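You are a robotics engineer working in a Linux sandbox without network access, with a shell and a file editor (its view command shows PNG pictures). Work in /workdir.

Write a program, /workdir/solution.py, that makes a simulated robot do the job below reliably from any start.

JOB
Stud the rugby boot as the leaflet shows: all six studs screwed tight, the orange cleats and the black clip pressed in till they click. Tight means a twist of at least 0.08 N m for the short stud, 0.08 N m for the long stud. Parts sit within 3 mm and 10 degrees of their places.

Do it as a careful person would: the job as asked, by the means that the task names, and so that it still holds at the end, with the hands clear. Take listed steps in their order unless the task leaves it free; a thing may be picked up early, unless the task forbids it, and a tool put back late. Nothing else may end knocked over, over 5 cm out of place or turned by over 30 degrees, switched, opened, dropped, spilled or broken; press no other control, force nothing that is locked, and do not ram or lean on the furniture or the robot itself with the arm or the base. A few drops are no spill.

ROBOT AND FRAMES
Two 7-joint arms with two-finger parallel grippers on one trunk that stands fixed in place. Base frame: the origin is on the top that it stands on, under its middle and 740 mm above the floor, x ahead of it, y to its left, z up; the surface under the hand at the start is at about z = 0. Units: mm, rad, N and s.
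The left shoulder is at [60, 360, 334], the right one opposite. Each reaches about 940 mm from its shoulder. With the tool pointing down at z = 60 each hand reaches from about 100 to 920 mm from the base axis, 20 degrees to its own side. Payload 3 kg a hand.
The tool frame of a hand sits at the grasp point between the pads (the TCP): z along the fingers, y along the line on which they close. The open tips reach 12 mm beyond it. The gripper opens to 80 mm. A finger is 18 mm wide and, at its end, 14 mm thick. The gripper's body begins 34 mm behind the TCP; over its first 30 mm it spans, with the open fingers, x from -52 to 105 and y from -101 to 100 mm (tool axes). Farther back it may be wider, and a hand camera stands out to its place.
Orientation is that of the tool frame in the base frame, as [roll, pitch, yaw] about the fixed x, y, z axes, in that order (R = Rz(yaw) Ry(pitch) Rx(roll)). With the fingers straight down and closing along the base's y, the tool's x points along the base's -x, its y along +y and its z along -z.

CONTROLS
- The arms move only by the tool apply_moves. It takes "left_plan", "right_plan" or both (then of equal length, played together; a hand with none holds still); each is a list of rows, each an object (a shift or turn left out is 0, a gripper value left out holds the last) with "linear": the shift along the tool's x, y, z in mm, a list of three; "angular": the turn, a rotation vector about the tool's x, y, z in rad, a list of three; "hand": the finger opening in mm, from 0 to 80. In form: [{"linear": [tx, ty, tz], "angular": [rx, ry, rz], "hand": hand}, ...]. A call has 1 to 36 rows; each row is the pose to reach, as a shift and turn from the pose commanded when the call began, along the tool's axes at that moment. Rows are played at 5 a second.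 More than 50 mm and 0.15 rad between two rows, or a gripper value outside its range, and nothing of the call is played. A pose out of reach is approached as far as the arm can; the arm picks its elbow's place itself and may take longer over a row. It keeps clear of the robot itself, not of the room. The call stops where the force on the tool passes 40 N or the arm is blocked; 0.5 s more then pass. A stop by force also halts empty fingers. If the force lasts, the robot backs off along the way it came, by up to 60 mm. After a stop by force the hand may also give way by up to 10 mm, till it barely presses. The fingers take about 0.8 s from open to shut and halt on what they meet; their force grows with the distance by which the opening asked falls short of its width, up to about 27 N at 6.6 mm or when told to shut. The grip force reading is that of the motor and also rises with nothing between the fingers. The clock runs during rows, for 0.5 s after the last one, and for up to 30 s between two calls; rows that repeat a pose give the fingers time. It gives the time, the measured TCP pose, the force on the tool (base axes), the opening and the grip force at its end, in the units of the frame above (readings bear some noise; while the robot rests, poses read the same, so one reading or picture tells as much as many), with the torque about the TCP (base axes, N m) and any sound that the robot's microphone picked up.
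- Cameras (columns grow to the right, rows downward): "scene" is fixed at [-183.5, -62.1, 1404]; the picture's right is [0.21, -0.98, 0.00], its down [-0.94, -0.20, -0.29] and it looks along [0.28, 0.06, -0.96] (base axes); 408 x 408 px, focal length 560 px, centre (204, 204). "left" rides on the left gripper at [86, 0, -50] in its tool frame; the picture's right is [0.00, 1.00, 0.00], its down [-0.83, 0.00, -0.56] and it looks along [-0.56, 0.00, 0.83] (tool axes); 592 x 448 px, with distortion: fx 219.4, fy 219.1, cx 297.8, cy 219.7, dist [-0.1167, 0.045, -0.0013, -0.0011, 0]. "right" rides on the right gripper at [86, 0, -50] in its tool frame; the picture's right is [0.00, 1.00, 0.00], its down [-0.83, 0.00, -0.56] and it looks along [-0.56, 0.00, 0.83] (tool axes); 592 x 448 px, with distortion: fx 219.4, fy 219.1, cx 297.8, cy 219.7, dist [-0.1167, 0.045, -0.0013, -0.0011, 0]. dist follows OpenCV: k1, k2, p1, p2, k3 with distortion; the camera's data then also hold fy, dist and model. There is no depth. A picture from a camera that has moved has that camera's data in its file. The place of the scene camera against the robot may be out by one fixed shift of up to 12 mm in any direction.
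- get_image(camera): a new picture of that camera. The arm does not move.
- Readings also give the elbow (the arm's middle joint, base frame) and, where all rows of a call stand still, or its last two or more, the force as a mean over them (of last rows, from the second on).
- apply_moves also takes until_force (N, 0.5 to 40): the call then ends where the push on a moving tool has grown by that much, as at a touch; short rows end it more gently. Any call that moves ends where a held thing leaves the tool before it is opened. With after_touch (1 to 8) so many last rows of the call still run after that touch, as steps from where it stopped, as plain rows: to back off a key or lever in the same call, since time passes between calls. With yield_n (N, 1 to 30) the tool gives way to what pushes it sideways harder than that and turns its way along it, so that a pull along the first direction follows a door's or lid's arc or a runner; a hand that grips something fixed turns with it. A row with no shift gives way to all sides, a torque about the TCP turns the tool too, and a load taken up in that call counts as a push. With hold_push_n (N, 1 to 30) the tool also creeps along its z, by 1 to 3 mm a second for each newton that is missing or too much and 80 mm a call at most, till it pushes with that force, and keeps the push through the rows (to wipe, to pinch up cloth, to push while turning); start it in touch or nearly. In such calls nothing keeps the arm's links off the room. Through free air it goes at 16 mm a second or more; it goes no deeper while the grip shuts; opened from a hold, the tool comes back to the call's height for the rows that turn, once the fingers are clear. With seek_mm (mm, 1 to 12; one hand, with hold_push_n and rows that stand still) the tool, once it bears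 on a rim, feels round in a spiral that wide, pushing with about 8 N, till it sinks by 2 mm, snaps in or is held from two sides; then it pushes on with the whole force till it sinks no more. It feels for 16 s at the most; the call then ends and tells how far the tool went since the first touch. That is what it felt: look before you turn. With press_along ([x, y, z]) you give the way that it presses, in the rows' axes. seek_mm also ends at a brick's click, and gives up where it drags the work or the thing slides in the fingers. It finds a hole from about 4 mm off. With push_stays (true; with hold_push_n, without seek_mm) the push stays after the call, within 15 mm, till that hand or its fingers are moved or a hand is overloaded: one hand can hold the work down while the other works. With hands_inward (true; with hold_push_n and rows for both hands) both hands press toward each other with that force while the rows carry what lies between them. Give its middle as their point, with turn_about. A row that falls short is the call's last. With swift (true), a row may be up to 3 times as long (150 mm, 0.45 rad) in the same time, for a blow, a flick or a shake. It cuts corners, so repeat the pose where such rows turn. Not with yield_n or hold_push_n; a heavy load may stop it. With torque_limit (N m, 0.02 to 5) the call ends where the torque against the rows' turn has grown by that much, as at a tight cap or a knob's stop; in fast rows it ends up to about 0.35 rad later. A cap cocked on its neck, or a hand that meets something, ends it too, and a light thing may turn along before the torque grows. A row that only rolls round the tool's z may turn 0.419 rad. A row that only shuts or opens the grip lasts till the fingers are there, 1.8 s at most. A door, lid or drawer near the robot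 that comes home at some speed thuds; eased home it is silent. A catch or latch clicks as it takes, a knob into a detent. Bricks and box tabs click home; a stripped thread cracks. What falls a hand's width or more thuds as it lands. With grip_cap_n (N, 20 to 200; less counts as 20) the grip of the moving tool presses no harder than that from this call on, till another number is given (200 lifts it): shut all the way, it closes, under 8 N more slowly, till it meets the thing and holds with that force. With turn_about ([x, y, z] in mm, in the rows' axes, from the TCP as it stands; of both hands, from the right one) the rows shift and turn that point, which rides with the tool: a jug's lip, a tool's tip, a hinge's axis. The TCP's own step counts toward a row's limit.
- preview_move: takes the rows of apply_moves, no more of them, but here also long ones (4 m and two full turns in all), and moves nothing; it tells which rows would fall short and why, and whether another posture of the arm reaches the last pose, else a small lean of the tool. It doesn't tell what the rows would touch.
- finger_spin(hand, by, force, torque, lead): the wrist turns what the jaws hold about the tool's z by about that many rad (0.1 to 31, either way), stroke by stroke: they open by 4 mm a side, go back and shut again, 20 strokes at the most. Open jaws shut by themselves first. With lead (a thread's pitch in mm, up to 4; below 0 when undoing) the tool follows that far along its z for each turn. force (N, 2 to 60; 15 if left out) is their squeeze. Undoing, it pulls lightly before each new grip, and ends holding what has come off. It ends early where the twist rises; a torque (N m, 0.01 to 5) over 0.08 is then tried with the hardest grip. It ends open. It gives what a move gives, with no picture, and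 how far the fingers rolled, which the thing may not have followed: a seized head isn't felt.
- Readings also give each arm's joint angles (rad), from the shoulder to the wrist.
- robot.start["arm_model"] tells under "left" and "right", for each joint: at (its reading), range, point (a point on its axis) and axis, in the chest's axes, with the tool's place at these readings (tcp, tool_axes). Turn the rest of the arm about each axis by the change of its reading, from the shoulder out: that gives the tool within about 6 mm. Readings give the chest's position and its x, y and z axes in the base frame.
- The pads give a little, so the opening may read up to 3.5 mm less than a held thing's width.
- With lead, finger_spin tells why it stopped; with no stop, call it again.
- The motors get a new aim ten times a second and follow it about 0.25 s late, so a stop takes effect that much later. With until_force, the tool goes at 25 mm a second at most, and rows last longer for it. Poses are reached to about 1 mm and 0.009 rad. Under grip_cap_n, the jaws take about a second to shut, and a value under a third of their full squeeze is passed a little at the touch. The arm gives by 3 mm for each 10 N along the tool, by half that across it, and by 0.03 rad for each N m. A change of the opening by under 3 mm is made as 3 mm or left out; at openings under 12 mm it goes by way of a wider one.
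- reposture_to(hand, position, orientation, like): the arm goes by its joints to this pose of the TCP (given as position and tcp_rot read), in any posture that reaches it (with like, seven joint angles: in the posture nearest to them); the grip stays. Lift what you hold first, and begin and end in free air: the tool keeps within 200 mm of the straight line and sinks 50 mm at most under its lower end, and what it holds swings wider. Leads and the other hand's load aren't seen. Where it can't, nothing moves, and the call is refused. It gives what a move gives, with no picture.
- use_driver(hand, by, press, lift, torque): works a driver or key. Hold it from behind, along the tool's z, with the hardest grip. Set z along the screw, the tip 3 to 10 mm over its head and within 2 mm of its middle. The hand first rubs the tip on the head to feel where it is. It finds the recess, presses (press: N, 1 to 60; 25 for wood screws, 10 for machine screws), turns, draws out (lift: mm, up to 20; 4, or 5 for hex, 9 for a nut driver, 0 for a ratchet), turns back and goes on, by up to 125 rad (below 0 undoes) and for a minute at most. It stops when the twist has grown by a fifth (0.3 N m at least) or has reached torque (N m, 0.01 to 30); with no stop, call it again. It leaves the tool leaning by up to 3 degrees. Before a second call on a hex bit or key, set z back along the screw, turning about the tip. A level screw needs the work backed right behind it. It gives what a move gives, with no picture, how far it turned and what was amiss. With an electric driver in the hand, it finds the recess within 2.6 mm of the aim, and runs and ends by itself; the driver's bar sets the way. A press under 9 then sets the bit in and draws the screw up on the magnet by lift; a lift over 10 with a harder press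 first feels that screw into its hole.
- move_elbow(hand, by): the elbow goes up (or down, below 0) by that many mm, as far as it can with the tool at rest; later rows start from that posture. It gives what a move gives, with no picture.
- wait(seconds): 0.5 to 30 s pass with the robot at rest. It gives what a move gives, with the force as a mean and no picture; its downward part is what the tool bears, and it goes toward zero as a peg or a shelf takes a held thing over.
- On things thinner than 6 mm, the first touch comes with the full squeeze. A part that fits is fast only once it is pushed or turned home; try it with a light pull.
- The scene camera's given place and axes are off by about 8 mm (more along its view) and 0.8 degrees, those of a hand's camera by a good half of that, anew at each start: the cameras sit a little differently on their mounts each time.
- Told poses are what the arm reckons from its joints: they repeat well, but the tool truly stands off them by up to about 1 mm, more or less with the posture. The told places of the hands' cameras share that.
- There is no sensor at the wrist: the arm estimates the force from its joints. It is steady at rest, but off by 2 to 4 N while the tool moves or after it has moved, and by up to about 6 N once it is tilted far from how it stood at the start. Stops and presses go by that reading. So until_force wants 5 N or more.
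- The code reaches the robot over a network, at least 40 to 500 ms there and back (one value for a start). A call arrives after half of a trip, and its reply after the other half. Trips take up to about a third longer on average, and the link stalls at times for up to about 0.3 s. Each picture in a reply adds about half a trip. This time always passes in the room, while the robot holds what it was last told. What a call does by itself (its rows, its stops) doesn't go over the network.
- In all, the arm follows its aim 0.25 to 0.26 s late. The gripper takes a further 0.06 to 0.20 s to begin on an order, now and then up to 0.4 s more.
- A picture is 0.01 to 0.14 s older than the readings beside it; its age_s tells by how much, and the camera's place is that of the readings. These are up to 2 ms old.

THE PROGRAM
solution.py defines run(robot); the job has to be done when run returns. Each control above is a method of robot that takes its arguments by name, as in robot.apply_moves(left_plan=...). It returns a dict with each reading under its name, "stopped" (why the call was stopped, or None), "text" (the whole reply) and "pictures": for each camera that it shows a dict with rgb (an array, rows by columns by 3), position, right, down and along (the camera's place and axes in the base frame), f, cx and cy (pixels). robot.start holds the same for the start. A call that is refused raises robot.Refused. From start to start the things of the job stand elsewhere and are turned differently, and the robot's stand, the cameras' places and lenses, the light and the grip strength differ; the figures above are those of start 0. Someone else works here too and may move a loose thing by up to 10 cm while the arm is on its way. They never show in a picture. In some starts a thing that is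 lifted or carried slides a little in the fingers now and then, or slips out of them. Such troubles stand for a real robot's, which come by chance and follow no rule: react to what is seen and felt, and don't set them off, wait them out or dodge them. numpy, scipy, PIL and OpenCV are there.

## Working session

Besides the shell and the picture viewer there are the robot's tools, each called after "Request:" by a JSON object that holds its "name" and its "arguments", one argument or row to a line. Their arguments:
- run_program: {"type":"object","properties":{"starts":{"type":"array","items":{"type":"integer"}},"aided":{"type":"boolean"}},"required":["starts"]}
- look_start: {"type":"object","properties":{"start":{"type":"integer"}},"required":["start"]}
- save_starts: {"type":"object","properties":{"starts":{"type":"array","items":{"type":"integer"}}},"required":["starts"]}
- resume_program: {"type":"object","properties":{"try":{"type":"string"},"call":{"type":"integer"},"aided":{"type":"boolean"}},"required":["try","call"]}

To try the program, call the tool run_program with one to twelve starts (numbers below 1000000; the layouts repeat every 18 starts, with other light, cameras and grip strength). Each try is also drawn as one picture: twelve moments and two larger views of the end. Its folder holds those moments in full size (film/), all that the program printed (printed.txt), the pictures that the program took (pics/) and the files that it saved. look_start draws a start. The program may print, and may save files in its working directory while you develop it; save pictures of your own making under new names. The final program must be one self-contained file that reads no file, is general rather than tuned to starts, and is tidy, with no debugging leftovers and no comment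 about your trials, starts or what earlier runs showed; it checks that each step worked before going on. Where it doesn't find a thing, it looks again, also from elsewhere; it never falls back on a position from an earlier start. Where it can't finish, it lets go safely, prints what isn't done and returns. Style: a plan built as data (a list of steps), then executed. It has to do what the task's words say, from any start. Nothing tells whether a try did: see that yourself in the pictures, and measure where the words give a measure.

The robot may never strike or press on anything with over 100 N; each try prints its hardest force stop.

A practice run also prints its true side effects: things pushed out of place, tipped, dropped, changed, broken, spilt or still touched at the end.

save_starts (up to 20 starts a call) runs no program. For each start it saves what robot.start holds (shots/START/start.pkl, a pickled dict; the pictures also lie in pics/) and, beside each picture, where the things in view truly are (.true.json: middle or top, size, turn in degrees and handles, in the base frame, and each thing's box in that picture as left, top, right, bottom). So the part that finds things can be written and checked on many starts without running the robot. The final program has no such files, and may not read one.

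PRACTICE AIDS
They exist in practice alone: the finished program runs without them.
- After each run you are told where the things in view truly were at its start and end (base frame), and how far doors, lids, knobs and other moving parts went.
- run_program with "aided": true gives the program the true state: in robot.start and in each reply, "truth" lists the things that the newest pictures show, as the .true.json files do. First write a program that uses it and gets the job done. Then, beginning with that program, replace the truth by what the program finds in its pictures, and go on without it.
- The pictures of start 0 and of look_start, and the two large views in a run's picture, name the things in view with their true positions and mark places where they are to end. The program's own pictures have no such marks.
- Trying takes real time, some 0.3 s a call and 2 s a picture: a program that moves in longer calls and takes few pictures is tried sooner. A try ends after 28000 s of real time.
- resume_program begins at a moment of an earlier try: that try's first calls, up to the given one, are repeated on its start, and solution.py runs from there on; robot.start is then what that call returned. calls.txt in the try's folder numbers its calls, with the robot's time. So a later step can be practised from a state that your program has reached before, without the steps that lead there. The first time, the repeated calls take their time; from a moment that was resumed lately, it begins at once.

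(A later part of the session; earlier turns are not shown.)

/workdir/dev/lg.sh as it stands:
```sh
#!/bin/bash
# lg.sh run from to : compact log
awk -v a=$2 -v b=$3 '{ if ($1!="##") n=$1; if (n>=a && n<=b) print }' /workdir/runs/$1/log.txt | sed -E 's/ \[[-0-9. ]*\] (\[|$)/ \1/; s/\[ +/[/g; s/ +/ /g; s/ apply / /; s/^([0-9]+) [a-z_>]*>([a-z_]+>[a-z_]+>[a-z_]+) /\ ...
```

```bash
cd /workdir/dev; ./lg.sh 032_start37 715 850 210
```

```text
715 fetch>go>reach L p=[150.1 -158.5 105.5] gap=18.7 F=[-1. -1.1 1.6] t=1876.0 
716 fetch>go>reach L p=[149.4 -158.5 56.3] gap=18.7 F=[-1.1 -0.6 1.5] t=1877.1 
717 confirm>look>line L p=[150. -157.8 56.1] gap=18.7 F=[-0.9 -0.8 1.2] t=1878.0 
## match 1 cleat lying [138.5 -170.7] y47 f0 s2.05 l2.02 true lying d[-0.5 -0.7] dy2
719 fetch>pick>line L p=[149.7 -159.2 35.9] gap=18.7 F=[0. 0.2 2. ] t=1879.4 
720 pick>settle>line L p=[149.5 -158.3 18.7] gap=18.7 F=[-1.3 -0.5 1.5] t=1880.8 
721 fetch>pick>line L p=[149.8 -158.9 16.1] gap=18.7 F=[-1.1 -0.4 1.9] t=1881.9 
722 fetch>pick>line L p=[146.1 -162.7 14.9] gap=18.7 F=[0.2 0.2 1.2] t=1883.2 
723 pick>grip>line L p=[146. -162.7 14.7] gap=12.5 F=[0.2 0.3 1. ] t=1884.3 
724 fetch>pick>line L p=[145.8 -162.5 54.7] gap=12.5 F=[-0.9 -1.7 -0.8] t=1885.9 
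725 hand_over>grip>line R p=[430.3 -474.6 339.9] gap=23.3 F=[1.7 0.9 0.4] t=1887.3 
727 hand_over>travel>reach L p=[330.4 0. 300.1] gap=12.5 F=[-1.9 -2.7 -0.2] t=1891.2 
728 hand_over>settle>line L p=[330.3 0. 300.1] gap=12.5 F=[-1.9 -2.7 0.4] t=1892.1 
730 hand_over>travel>reach R p=[331.1 -56.5 344.5] gap=23.3 F=[2.2 -0.5 -1.8] t=1897.0 
731 fetch>hand_over>line R p=[332.3 -35.3 323.5] gap=23.3 F=[1.1 -0.9 -0.1] t=1897.9 
732 hand_over>settle>line R p=[331.9 -21.9 308.7] gap=23.3 F=[1.8 -1.9 -0.4] t=1899.4 
733 hand_over>settle>line R p=[330. -21.2 310.5] gap=23.3 F=[2.6 -1.6 -1.3] t=1900.3 
734 hand_over>settle>line R p=[331. -22.9 310.3] gap=23.3 F=[1.3 -0.4 -1.2] t=1901.2 
735 hand_over>settle>line R p=[330.4 -21.5 309.3] gap=23.3 F=[0.6 -1.7 0.3] t=1902.1 
736 hand_over>grip>line R p=[330.4 -21.4 309.6] gap=11.5 F=[0.5 -0.5 2.2] t=1903.4 
737 hand_over>grip>line L p=[330.5 0.3 299.8] gap=28.6 F=[-2.3 -3.6 0.6] t=1904.5 
738 fetch>hand_over>line R p=[329.8 -63.9 351.5] gap=11.5 F=[1. -0.5 -1.7] t=1906.0 
740 hand_over>retire>reach L p=[430.2 475.2 339.8] gap=28.6 F=[0.1 -1.8 1.4] t=1909.5 
742 measure_boot>travel>reach R p=[329.6 2.1 190.1] gap=11.5 F=[0.1 0.5 0. ] t=1913.2 
743 measure_boot>look>line R p=[329.6 2.3 190.4] gap=11.5 F=[0.3 0.7 -0.2] t=1914.1 
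## boot [298.58 -99.78 123.54 0.15 0.02 -9.57] 3 long st [329.0, -5.0, 127.0] y-90.0 t0 [114.0, 141.0] | long st [287.0, -1.0, 127.0] y-95.0 t0 [114.0, 141.0] | short s [319.0, -175.0, 132.0] y-93.0 t0 [120.0, 
746 travel>retire>reach R p=[432.2 -473.3 339.3] gap=11.5 F=[0.5 0.4 -0.8] t=1920.0 
## TROUBLE no clear route for the R hand to [223. -150. 180.]
748 let_go>go>reach R p=[400. -449.4 54.1] gap=11.5 F=[2.1 2.3 0.7] t=1923.6 
749 let_go>set_down>line R p=[400.9 -449.9 26.4] gap=11.5 F=[0.5 1.3 -0.1] t=1924.5 
750 let_go>set_down>line R p=[400.6 -449.3 17.8] gap=11.5 F=[0.1 1.5 0.8] t=1926.5 ['stopped in row 6 (right hand): the force on the tool changed by as much as was asked; the commanded ']
751 set_down>grip>line R p=[400.6 -449.3 17.8] gap=24.5 F=[0.3 1.4 0.5] t=1927.6 
752 let_go>set_down>line R p=[399.7 -450. 54.9] gap=24.5 F=[-0.5 0.9 -0.6] t=1928.8 
753 look_from>grip>line R p=[399.9 -449.9 54.9] gap=79.7 F=[-0.2 1. -0.8] t=1930.3 
755 sweep>look_from>reach R p=[474.1 -130. 304.4] gap=79.7 F=[1.2 0.6 0.8] t=1933.7 
756 look_from>look>line R p=[474.3 -130.5 304.2] gap=79.7 F=[1.1 0.5 0.7] t=1934.6 
759 sweep>look_from>reach R p=[246. -125.1 287.2] gap=79.7 F=[1. 1.8 -0.1] t=1937.1 
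760 look_from>look>line R p=[245.7 -125.2 287.4] gap=79.7 F=[0.8 1.7 0. ] t=1938.0 
763 sweep>look_from>reach R p=[365.2 -340.9 287.3] gap=79.7 F=[0.7 4.7 0.9] t=1940.5 
764 look_from>look>line R p=[365.2 -340.6 287.5] gap=79.7 F=[0.7 4.9 0.9] t=1941.4 
767 use>retire>reach R p=[430.3 -475.3 340. ] gap=79.7 F=[0.3 1.5 -1.1] t=1943.6 
768 repos survey>sweep>use>retire R p=[430.6 -475.2 339.9] gap=79.7 F=[0.7 1.3 0.1] t=1945.2 
769 look_from>grip>line L p=[430.4 474.3 339.5] gap=79.9 F=[0.3 -1.2 1.8] t=1946.7 
771 sweep>look_from>reach L p=[473.9 129.8 303.7] gap=79.9 F=[0.2 0.5 0.7] t=1949.6 
772 look_from>look>line L p=[474.2 130.2 303.9] gap=79.9 F=[0.2 0.1 0.7] t=1950.5 
775 sweep>look_from>reach L p=[245.4 124.7 286.4] gap=79.9 F=[0.2 -2. 0.7] t=1952.8 
776 look_from>look>line L p=[245.9 124.7 286.5] gap=79.9 F=[-0.3 -1.7 0.9] t=1953.7 
779 sweep>look_from>reach L p=[366.2 340.3 286.6] gap=79.9 F=[0.2 -0.4 0.9] t=1956.1 
780 look_from>look>line L p=[366.3 339.8 286.9] gap=79.9 F=[0.5 -0.7 0.8] t=1957.0 
## leaflet score 2.5929689407348633
## survey [('cleat', array([211., -185.])), ('cleat', array([196., -441.])), ('cleat', array([402., -451.])), ('cleat', array([383., -201.])), ('clip', array([411., -40.]))]
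783 inspect>go>reach L p=[244. -264.8 198.5] gap=79.9 F=[-0.5 -0.3 1.2] t=1973.5 
784 inspect>go>reach L p=[243.5 -264.4 146.4] gap=79.9 F=[-0.6 -0.5 1.7] t=1974.7 
785 inspect>look>line L p=[243.7 -264.3 146.6] gap=79.9 F=[-0.6 -0.5 1.4] t=1975.7 
## match 1 cleat lying [210.1 -184.1] y143 f0 s2.51 l0.46 true lying d[0.1 -0.1] dy0
788 use>retire>reach L p=[491.2 375.5 307.5] gap=79.9 F=[-0.4 -1.1 1.5] t=1986.4 
789 use>retire>reach L p=[430.4 474.8 340.2] gap=79.9 F=[-1.7 -1.2 0.6] t=1987.9 
790 go>grip>line R p=[430.7 -474.8 340.1] gap=36.7 F=[0.8 1.5 -0.9] t=1989.2 
792 relocate>go>reach R p=[191.2 -172.3 80. ] gap=36.7 F=[2. 0.2 0.7] t=1994.2 
793 relocate>go>reach R p=[191.5 -172. 55.5] gap=36.7 F=[1.4 -0.1 1. ] t=1995.1 
794 confirm>look>line R p=[191.7 -172.1 55.1] gap=36.7 F=[1.2 -0.2 1. ] t=1996.7 
## match 1 cleat lying [217.7 -180.5] y145 f0 s-1.81 l-1.84 true lying d[6.7 -61.5] dy2
797 use>retire>reach R p=[428.7 -442.2 331.5] gap=36.7 F=[0.8 1.7 0.3] t=2003.2 
798 use>retire>reach R p=[429.4 -473.7 339.8] gap=36.7 F=[0.8 1.2 -1.4] t=2004.1 
799 repos inspect>go>use>retire R p=[430.4 -475. 340.3] gap=36.7 F=[1.1 1.2 0.3] t=2006.7 
801 inspect>go>reach L p=[377.9 -156.3 178.7] gap=79.9 F=[0. 0. 1.1] t=2012.5 
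802 inspect>go>reach L p=[243.9 -262.8 145.8] gap=79.9 F=[-0.1 -0.3 0.8] t=2013.9 
803 inspect>look>line L p=[243.5 -263.7 146.2] gap=79.9 F=[-0.1 0. 0.7] t=2015.6 
## match 1 cleat upright [227.7 -186.9] y-48 f0 s-1.11 l0.02 true lying d[16.7 -67.9] dy169
806 inspect>go>reach L p=[296.7 -399.4 61.8] gap=79.9 F=[0. -0.2 0.5] t=2021.9 
807 inspect>look>line L p=[296.7 -399.4 61.7] gap=79.9 F=[0.1 -0.2 0.7] t=2022.8 
## match 1 cleat lying [195.5 -440.3] y-115 f0 s2.64 l0.66 true lying d[0.5 0.7] dy-2
809 use>retire>line L p=[296.1 -399.6 105.5] gap=79.9 F=[-0.2 -0.5 -0.2] t=2028.2 ['left hand out of reach, approached as far as the arm can: row 2 (row 2: the arm would meet the other']
810 repos relocate>go>use>retire L p=[429.6 474.7 340.3] gap=79.9 F=[-0.4 -1.4 0. ] t=2032.5 
811 go>grip>line R p=[430.5 -474.8 340.2] gap=33.8 F=[1.8 0.7 -0.1] t=2033.9 
813 relocate>go>reach R p=[197.6 -442.1 58.2] gap=33.8 F=[0.9 1.8 -0.3] t=2036.8 
814 confirm>look>line R p=[198.4 -442.2 58.1] gap=33.8 F=[0.5 1.8 0.3] t=2038.9 
## match 1 cleat lying [195.5 -441.1] y-113 f0 s2.65 l2.63 true lying d[0.5 -0.1] dy-0
816 relocate>pick>line R p=[198.3 -442.2 37.3] gap=33.8 F=[0.2 2.9 1.7] t=2040.4 
817 pick>settle>line R p=[198.7 -442.5 20.9] gap=33.8 F=[0.3 2. 1.7] t=2041.8 
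818 relocate>pick>line R p=[198.6 -442.6 18.3] gap=33.8 F=[0.5 2.4 1.9] t=2042.8 
819 pick>grip>line R p=[198.9 -442.3 17.4] gap=18.7 F=[1. 2.3 2.3] t=2044.2 
820 relocate>pick>line R p=[198.7 -442.6 58.1] gap=18.7 F=[0.1 2.7 -1.2] t=2045.6 
822 relocate>go>reach R p=[301.8 -452.4 58.6] gap=18.7 F=[0.3 1.8 0.4] t=2047.5 
823 relocate>set_down>line R p=[302.2 -452.9 30.8] gap=18.7 F=[-0.3 1.4 0.7] t=2048.4 
824 relocate>set_down>line R p=[301.7 -452.6 18.3] gap=18.7 F=[-0.1 2.1 2.4] t=2050.2 
825 set_down>grip>line R p=[301.6 -452.6 18.3] gap=31.7 F=[-0.2 2.2 2.1] t=2051.4 
826 relocate>set_down>line R p=[301.7 -452.5 58.4] gap=31.7 F=[0.5 0.4 -1.7] t=2052.7 
827 go>grip>line R p=[301.8 -452.6 58.1] gap=79.9 F=[0.5 0.7 -1.6] t=2054.5 
829 inspect>go>reach R p=[365.6 -476.7 67.2] gap=79.9 F=[0.3 1.3 -0.1] t=2056.6 
830 inspect>look>line R p=[365.3 -476.8 67. ] gap=79.9 F=[0.3 1.4 0.2] t=2057.5 
## match 1 cleat lying [299.4 -450.4] y-142 f0 s2.82 l0.65 true lying d[0.4 0.6] dy-2
832 go>grip>line R p=[365.3 -476.8 67. ] gap=37.4 F=[0.3 1.3 0.1] t=2061.4 
834 relocate>go>reach R p=[296.4 -451.6 54.9] gap=37.4 F=[0.9 0.3 1.1] t=2066.8 
835 confirm>look>line R p=[296.3 -451.6 54.9] gap=37.4 F=[0.8 0.2 0.8] t=2068.6 
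## match 1 cleat lying [299. -450.4] y-139 f0 s3.04 l3.03 true lying d[-0. 0.6] dy1
837 relocate>pick>line R p=[295.9 -452. 34.4] gap=37.4 F=[0.8 0.6 1.2] t=2070.3 
838 pick>settle>line R p=[296.1 -451.3 18. ] gap=37.4 F=[0.6 2.4 0.9] t=2071.7 
839 pick>settle>line R p=[296.7 -453. 17.5] gap=37.4 F=[1. 2.9 1.3] t=2072.6 
840 pick>settle>line R p=[296.9 -451.8 17.9] gap=37.4 F=[0.1 1.6 1.6] t=2073.4 
841 relocate>pick>line R p=[296.9 -451.6 15.1] gap=37.4 F=[0. 2. 1.8] t=2074.5 
842 pick>grip>line R p=[296.8 -451.6 15.1] gap=22.6 F=[-0.1 1.9 1.8] t=2075.8 
843 relocate>pick>line R p=[296.6 -451.5 54.9] gap=22.6 F=[0.4 -0.3 -1.1] t=2077.3 
## preview 844 R [421.49 -324.73 15.48] right hand would fall short: row 36 (row 36: joint 3, 7 at its end (1 is at the shoulder); short by 6.0 mm and 0.0 rad; another posture of the arm reaches the last pose)
846 relocate>go>reach R p=[354.7 -411. 115.5] gap=0.0 F=[1.3 -0.7 -0.2] t=2081.9 ['stopped in row 18 (right hand): the held thing L the tool; the commanded pose is now the measured']
## TROUBLE the R hand stopped 125 mm short on its way (stopped in row 18 (right hand): the held thing L the tool; the commanded pose is now the measured one)
847 go>grip>line R p=[354.7 -411. 115.4] gap=79.9 F=[0.7 -0.8 -0.5] t=2084.2 
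849 inspect>go>reach R p=[487.7 -450.8 86.5] gap=79.9 F=[0.9 1.3 0.8] t=2086.6 
850 inspect>look>line R p=[487.9 -451.2 87.3] gap=79.9 F=[1.1 0.8 0.6] t=2087.5 
## match 1 cleat upright [400.7 -448.5] y90 f0 s2.42 l0.32 true upright d[-1.3 1.5] dy-180
```

```bash
cd /workdir/dev; grep "## boot" /workdir/runs/032_start37/log.txt | sed -E 's/ +/ /g' | cut -c1-75 | awk 'NR>8' | head -70; ./lg.sh 032_start37 905 1000 170
```

```text
## boot [ 306.48 -100.01 123.05 0.04 0. 0.24] 4 long st [326.0, -49.0, 184.
## boot [308.06 -97.84 122.78 0.18 0.05 0.26] 5 long st [329.0, -1.0, 127.0
## boot [308.23 -97.71 122.88 -0.03 0.02 0.39] 3 long st [329.0, -1.0, 127.
## boot [300.9 -95.57 122.59 0.92 -0.02 -8.98] 4 long st [330.0, -2.0, 128.
## boot [303.77 -96.43 122.48 0.89 -0.02 -4.2 ] 5 long st [329.0, -1.0, 128
## boot [303.56 -96.88 122.6 1.02 0.14 -3.96] 7 long st [329.0, -1.0, 128.0
## boot [307.03 -99.88 122.88 0.28 0.31 -0.89] 6 long st [329.0, -3.0, 127.
## boot [307.21 -99.43 123.05 0.38 0.37 -1.1 ] 6 long st [329.0, -3.0, 127.
## boot [296.57 -98.39 122.56 0.27 0.01 -13.93] 5 long st [331.0, -6.0, 128
## boot [300.69 -99.56 122.9 0.1 0.04 -6.44] 5 long st [328.0, -5.0, 127.0]
## boot [300.6 -99.77 122.93 0.05 -0. -6.24] 4 long st [328.0, -5.0, 127.0]
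## boot [ 300.64 -100. 123.01 -0.01 0. -4.62] 4 long st [327.0, -5.0, 127.0
## boot [ 304.49 -100.13 122.97 0.03 -0.01 -1.43] 3 long st [327.0, -4.0, 1
## boot [ 304.85 -100.03 123.02 -0.01 0.01 -1.75] 3 long st [327.0, -4.0, 1
## boot [299.47 -99.16 122.95 0.05 -0. -9.34] 2 long st [329.0, -5.0, 127.0
## boot [298.58 -99.78 123.54 0.15 0.02 -9.57] 3 long st [329.0, -5.0, 127.
## boot [299.64 -99.24 122.94 0.02 -0. -9.02] 3 long st [329.0, -5.0, 127.0
## boot [301.14 -99.89 123.03 0.03 0.02 -6.45] 3 long st [328.0, -5.0, 127.
## boot [300.94 -99.9 123.01 0.03 0. -6.05] 3 long st [328.0, -5.0, 127.0] 
## boot [ 315.46 -102.33 123.04 0.05 0.04 -5.46] 3 long st [346.0, -8.0, 12
## boot [301.81 -99.86 123.01 0.04 0.02 -4.94] 3 long st [328.0, -5.0, 127.
## boot [ 303.94 -100.31 123.04 0.04 0.02 -2.3 ] 3 long st [327.0, -4.0, 12
## boot [ 303.88 -100.84 123.06 0.03 0.01 -2.23] 3 long st [327.0, -5.0, 12
## boot [ 304.41 -100.18 123.03 0.02 0. -2.34] 3 long st [328.0, -4.0, 127.
## boot [304.47 -99.9 123.02 0.03 0.01 -2.49] 3 long st [328.0, -4.0, 127.0
## boot [305.6 -99.36 123.05 -0.02 -0.01 -0.99] 3 long st [328.0, -3.0, 127
## boot [305.36 -99.04 122.98 0.01 -0.01 -1.24] 3 long st [328.0, -3.0, 127
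## boot [305.13 -98.95 122.96 0. -0. -1.43] 3 long st [328.0, -3.0, 127.0] 
## boot [305.18 -99.39 122.99 0.03 -0. -1.64] 3 long st [328.0, -3.0, 127.0
## boot [305.28 -99.58 123.06 0.03 0.01 -1.71] 3 long st [328.0, -3.0, 127.
## boot [305.27 -99.27 123.03 0.03 0. -1.66] 3 long st [328.0, -3.0, 127.0]
## boot [305.36 -99.54 123.04 0. -0. -1.36] 3 long st [328.0, -3.0, 127.0] 
## boot [305.51 -99.07 122.94 -0.02 -0.01 -0.8 ] 3 long st [327.0, -3.0, 12
## boot [305.57 -98.87 123.04 0.02 0. -0.91] 3 long st [327.0, -3.0, 127.0]
## boot [305.7 -98.98 123.1 0.02 -0. -0.89] 3 long st [328.0, -3.0, 127.0] 
## boot [305.4 -98.93 123.03 0.01 -0. -1.14] 3 long st [327.0, -3.0, 127.0]
## boot [305.67 -99.09 122.99 0. -0.01 -0.54] 3 long st [327.0, -3.0, 127.0
## boot [305.7 -99.06 123.03 0.01 -0. -0.51] 3 long st [327.0, -3.0, 127.0]
## boot [305.81 -98.79 123.06 0.01 0. -0.47] 2 long st [327.0, -3.0, 127.0]
## boot [305.51 -98.76 122.97 0. 0. -0.56] 2 long st [327.0, -3.0, 127.0] y
## boot [306.03 -98.87 122.96 0. 0.01 -0.32] 2 long st [327.0, -3.0, 127.0]
## boot [305.86 -98.79 122.96 0. 0.01 -0.64] 2 long st [327.0, -3.0, 127.0]
## boot [305.5 -98.86 122.99 0. 0. -0.8 ] 2 long st [327.0, -3.0, 127.0] y-
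## boot [305.46 -98.59 122.98 0. 0. -0.86] 2 long st [327.0, -3.0, 127.0] y
## boot [305.34 -98.51 123.02 -0. -0. -0.88] 2 long st [327.0, -3.0, 127.0]
## boot [304.9 -98.77 122.92 0.16 -0.01 -0.48] 2 long st [326.0, -3.0, 127.
## boot [304.91 -98.64 122.96 0.06 -0. -0.6 ] 2 long st [326.0, -3.0, 127.0
## boot [302.8 -98.71 123. -0. -0. 1.77] 1 long st [326.0, -3.0, 127.0] y-8
905 hand_over>settle>line R p=[330.1 0.4 299.7] gap=12.2 F=[2.4 -0.7 -1.4] t=2163.4 
907 hand_over>travel>reach L p=[345.7 73.8 343.3] gap=22.6 F=[-1.6 -2.4 0.1] t=2168.4 
908 hand_over>travel>reach L p=[330.5 57.4 343.1] gap=22.6 F=[-0.8 -2.3 0.4] t=2169.2 
909 fetch>hand_over>line L p=[330.6 36.4 322.6] gap=22.6 F=[-1.3 -2.2 1.5] t=2170.1 
910 hand_over>settle>line L p=[330.2 22.6 307.9] gap=22.6 F=[-1. -2.8 1.1] t=2171.6 
911 hand_over>settle>line L p=[329.8 22.1 309.8] gap=22.6 F=[-0.5 -2.6 0.8] t=2172.5 
912 hand_over>settle>line L p=[329.8 22.2 309.8] gap=22.6 F=[-0.6 -2.9 1. ] t=2173.4 
913 hand_over>settle>line L p=[330. 22.1 309.8] gap=22.6 F=[-0.3 -2.6 1.2] t=2174.3 
914 hand_over>grip>line L p=[329.9 22.2 309.8] gap=11.5 F=[-0.6 -2.7 1.2] t=2175.4 
915 hand_over>grip>line R p=[330.1 0.4 299.6] gap=28.3 F=[2.3 0.3 -1.1] t=2176.5 
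916 fetch>hand_over>line L p=[330.9 64.5 352.2] gap=11.5 F=[-2.3 -1.8 -0.3] t=2178.0 
917 hand_over>retire>line R p=[330.3 0.1 309.6] gap=28.3 F=[1.3 0.8 -2.5] t=2179.1 
918 repos insert>fetch>hand_over>retire R p=[430.1 -474.8 339.5] gap=28.3 F=[2.6 2.2 0.1] t=2182.2 
920 measure_boot>travel>reach L p=[322.4 -89.1 189.2] gap=11.5 F=[-1.1 -1.1 0.6] t=2185.8 
921 measure_boot>look>line L p=[322.4 -88.9 189.5] gap=11.5 F=[-1.1 -1.3 1.1] t=2186.7 
## boot [299.64 -99.24 122.94 0.02 -0. -9.02] 3 long st [329.0, -5.0, 127.0] y-90.0 t0 [114.0, 141.0] | long st [287.0, -1.0, 127.0] y-95.0 t0 [114.0, 141.0] | short s [3
924 reseat>travel>reach L p=[222.5 -149.7 179.7] gap=11.5 F=[-0.1 0.1 0.5] t=2188.7 
925 look_at_place>reseat>line L p=[223.1 -148.8 119.6] gap=11.5 F=[-1.4 -0.3 1.3] t=2191.8 
926 look_at_place>reseat>line L p=[242.6 -148.4 119.6] gap=11.5 F=[-4.4 1.3 2.6] t=2195.7 
927 look_at_place>reseat>line L p=[223.1 -148.5 119.5] gap=11.5 F=[0.1 -0.5 0.9] t=2196.8 
928 look_at_place>reseat>line L p=[222.8 -148.4 179.5] gap=11.5 F=[-0.4 -0.6 0. ] t=2197.8 
930 measure_boot>travel>reach L p=[335.3 -88.5 189.5] gap=11.5 F=[-0.9 -0.3 -0.2] t=2199.8 
931 measure_boot>look>line L p=[334.8 -87.9 189.3] gap=11.5 F=[-0.7 -1. -0.4] t=2200.7 
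## boot [301.14 -99.89 123.03 0.03 0.02 -6.45] 3 long st [328.0, -5.0, 127.0] y-88.0 t0 [114.0, 141.0] | long st [286.0, -2.0, 127.0] y-93.0 t0 [114.0, 141.0] | short s [
933 insert>settle>line L p=[327.7 -42.8 141.9] gap=11.5 F=[0.9 0.3 -1.4] t=2202.3 
934 insert>settle>line L p=[328.4 -44.3 143.2] gap=11.5 F=[0.7 0.1 -1.3] t=2203.2 
935 snap_in>bear_down>line L p=[328.4 -44.9 137.5] gap=11.5 F=[-1.2 0.4 0.8] t=2205.2 
936 snap_in>bear_down>line L p=[328.5 -44.9 137.4] gap=11.5 F=[-1.1 0.7 2.6] t=2206.5 
937 insert>snap_in>line L p=[328.2 -44.6 144.7] gap=11.5 F=[-0.8 0.7 -0.5] t=2207.8 
939 measure_boot>travel>reach L p=[324.8 -89.9 190.5] gap=11.5 F=[-0.2 -1.8 -0.5] t=2209.2 
940 measure_boot>look>line L p=[325. -89.7 190.3] gap=11.5 F=[-0.2 -1.7 -0.7] t=2210.0 
## boot [300.94 -99.9 123.01 0.03 0. -6.05] 3 long st [328.0, -5.0, 127.0] y-88.0 t0 [114.0, 141.0] | long st [286.0, -2.0, 127.0] y-93.0 t0 [114.0, 141.0] | short s [323
943 reseat>travel>reach L p=[226.9 -150.6 180.4] gap=11.5 F=[-1.3 -0.1 0.7] t=2212.0 
944 look_at_place>reseat>line L p=[227.3 -150.7 120.9] gap=11.5 F=[-0.7 -1. 1.8] t=2215.1 
945 look_at_place>reseat>line L p=[243.7 -150.7 119.9] gap=11.5 F=[-1.2 -2. 1.1] t=2218.6 
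946 look_at_place>reseat>line L p=[227.3 -150.8 120.3] gap=11.5 F=[-0.8 -0.2 0.3] t=2219.7 
947 look_at_place>reseat>line L p=[227.2 -150.5 180.8] gap=11.5 F=[-1.5 -0.6 -1. ] t=2220.8 
949 measure_boot>travel>reach L p=[335. -89.6 190.5] gap=11.0 F=[-0.9 -0.6 0.4] t=2222.6 
950 measure_boot>look>line L p=[334.1 -89.1 191. ] gap=11.0 F=[-0.4 -1.1 0.5] t=2223.5 
## boot [315.46 -102.33 123.04 0.05 0.04 -5.46] 3 long st [346.0, -8.0, 125.0] y-90.0 t10 [111.0, 140.0] | long st [304.0, -4.0, 133.0] y-96.0 t10 [118.0, 147.0] | short 
952 insert>settle>line L p=[342.1 -45. 143.1] gap=11.0 F=[-2.1 0.1 -0.2] t=2225.1 
953 insert>settle>line L p=[342.1 -45. 143.1] gap=11.0 F=[-2.1 0.1 -0.2] t=2225.9 
954 insert>settle>line L p=[341.9 -45. 143.1] gap=11.0 F=[-1.4 0.1 -0.8] t=2226.8 
955 insert>settle>line L p=[343.2 -45.4 143.2] gap=11.0 F=[-1.8 0.6 0. ] t=2227.7 
956 snap_in>bear_down>line L p=[343.4 -45.6 139.1] gap=11.0 F=[-0.6 -2.1 4. ] t=2229.7 
957 insert>snap_in>line L p=[342.2 -45.1 144.6] gap=11.0 F=[-0.6 0.1 -0.6] t=2230.7 
959 measure_boot>travel>reach L p=[340.1 -91.6 190.5] gap=11.0 F=[-1. -1.1 -0.3] t=2232.1 
960 measure_boot>look>line L p=[340.1 -91.2 190.4] gap=11.0 F=[-1. -0.9 -0.5] t=2232.9 
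## boot [301.81 -99.86 123.01 0.04 0.02 -4.94] 3 long st [328.0, -5.0, 127.0] y-87.0 t0 [114.0, 141.0] | long st [285.0, -2.0, 127.0] y-92.0 t0 [114.0, 141.0] | short s [
963 reseat>travel>reach L p=[229.1 -150. 179.8] gap=11.0 F=[0.1 -0.6 0.8] t=2234.9 
964 look_at_place>reseat>line L p=[229.3 -150.3 120.6] gap=11.0 F=[-0.3 -0.8 0.3] t=2238.1 
965 look_at_place>reseat>line L p=[244.5 -150.4 120.6] gap=11.0 F=[-2. -1.1 1.7] t=2241.4 
966 look_at_place>reseat>line L p=[229.3 -150.3 119.9] gap=11.0 F=[-0.2 -1.2 -0.3] t=2242.5 
967 look_at_place>reseat>line L p=[229.4 -150.1 180.6] gap=11.0 F=[-1.4 -1.2 -0.2] t=2243.6 
969 measure_boot>travel>reach L p=[334.1 -88.3 190.4] gap=11.0 F=[-0.6 -0.8 0.9] t=2245.2 
970 measure_boot>look>line L p=[334.1 -88.3 190.3] gap=11.0 F=[-0.6 -0.9 0.8] t=2246.1 
## boot [303.94 -100.31 123.04 0.04 0.02 -2.3 ] 3 long st [327.0, -4.0, 127.0] y-86.0 t0 [114.0, 141.0] | long st [285.0, -3.0, 127.0] y-91.0 t0 [114.0, 141.0] | short s 
972 insert>settle>line L p=[329.2 -44.7 142.5] gap=11.0 F=[0.4 -1. -0.5] t=2247.7 
973 insert>settle>line L p=[329.2 -45.1 142.9] gap=11.0 F=[0.2 -0.9 -0.7] t=2248.6 
974 insert>settle>line L p=[329.2 -45.1 142.9] gap=11.0 F=[0.3 -1. -0.7] t=2249.6 
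975 insert>settle>line L p=[329.2 -45.1 142.9] gap=11.0 F=[0.3 -0.9 -0.8] t=2250.5 
976 snap_in>bear_down>line L p=[329.1 -45.1 138.7] gap=11.0 F=[0.1 3.5 4.2] t=2252.3 
977 insert>snap_in>line L p=[328.6 -45.9 145.1] gap=11.0 F=[-0.3 0.1 -0.5] t=2253.4 
979 measure_boot>travel>reach L p=[327.6 -88.9 190.8] gap=11.0 F=[-0.9 -1.1 -0.8] t=2254.9 
980 measure_boot>look>line L p=[327.5 -89.1 190.6] gap=11.0 F=[-1.2 -1.1 -0.7] t=2255.8 
## boot [303.88 -100.84 123.06 0.03 0.01 -2.23] 3 long st [327.0, -5.0, 127.0] y-86.0 t0 [114.0, 141.0] | long st [285.0, -4.0, 127.0] y-91.0 t0 [114.0, 141.0] | short s 
982 insert>settle>line L p=[330.1 -43.1 143.4] gap=11.0 F=[-1.4 -1.6 1. ] t=2257.3 
983 insert>settle>line L p=[329.8 -43.4 143.2] gap=11.0 F=[-1.4 -1.7 0.8] t=2258.2 
984 insert>settle>line L p=[329.8 -43.4 143.2] gap=11.0 F=[-1.3 -1.7 0.9] t=2259.2 
985 insert>settle>line L p=[330.8 -43.7 142.2] gap=11.0 F=[-2.5 -1.7 1.1] t=2260.1 
986 snap_in>bear_down>line L p=[330.7 -45. 138.6] gap=11.0 F=[-1.1 -2.3 4.8] t=2262.0 
987 insert>snap_in>line L p=[331. -43.2 144.1] gap=11.0 F=[-1.5 -1.5 0.1] t=2263.1 
989 measure_boot>travel>reach L p=[328. -89.5 189.9] gap=11.0 F=[-0.6 -1.5 0.5] t=2264.5 
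990 measure_boot>look>line L p=[327.7 -89.5 190.1] gap=11.0 F=[-0.4 -1.5 0.4] t=2265.4 
## boot [304.41 -100.18 123.03 0.02 0. -2.34] 3 long st [328.0, -4.0, 127.0] y-86.0 t0 [114.0, 141.0] | long st [286.0, -3.0, 127.0] y-91.0 t0 [114.0, 141.0] | short s [3
992 insert>settle>line L p=[328.5 -44.4 142.4] gap=11.0 F=[-1.2 -1.7 1.5] t=2267.0 
993 insert>settle>line L p=[328.3 -44.7 142.5] gap=11.0 F=[-1.1 -1.6 1.6] t=2267.9 
994 insert>settle>line L p=[327.9 -44.8 142.9] gap=11.0 F=[-0.6 -1.7 1. ] t=2268.8 
995 insert>settle>line L p=[328. -44.8 142.9] gap=11.0 F=[-0.6 -1.9 1.7] t=2269.7 
996 snap_in>bear_down>line L p=[329.1 -44.3 138.5] gap=11.0 F=[1.6 1.2 7.2] t=2271.6 
997 insert>snap_in>line L p=[327.7 -43.8 144.5] gap=11.0 F=[-0.8 -0.6 1.1] t=2272.6 
999 measure_boot>travel>reach L p=[328.3 -88.2 190.2] gap=11.0 F=[-0.6 0. 0.1] t=2274.1 
1000 measure_boot>look>line L p=[328.1 -88.2 190.3] gap=11.0 F=[-0.5 -0.7 0.7] t=2275.0 
## boot [304.47 -99.9 123.02 0.03 0.01 -2.49] 3 long st [328.0, -4.0, 127.0] y-86.0 t0 [114.0, 141.0] | long st [286.0, -3.0, 127.0] y-91.0 t0 [114.0, 141.0] | short s [3
```

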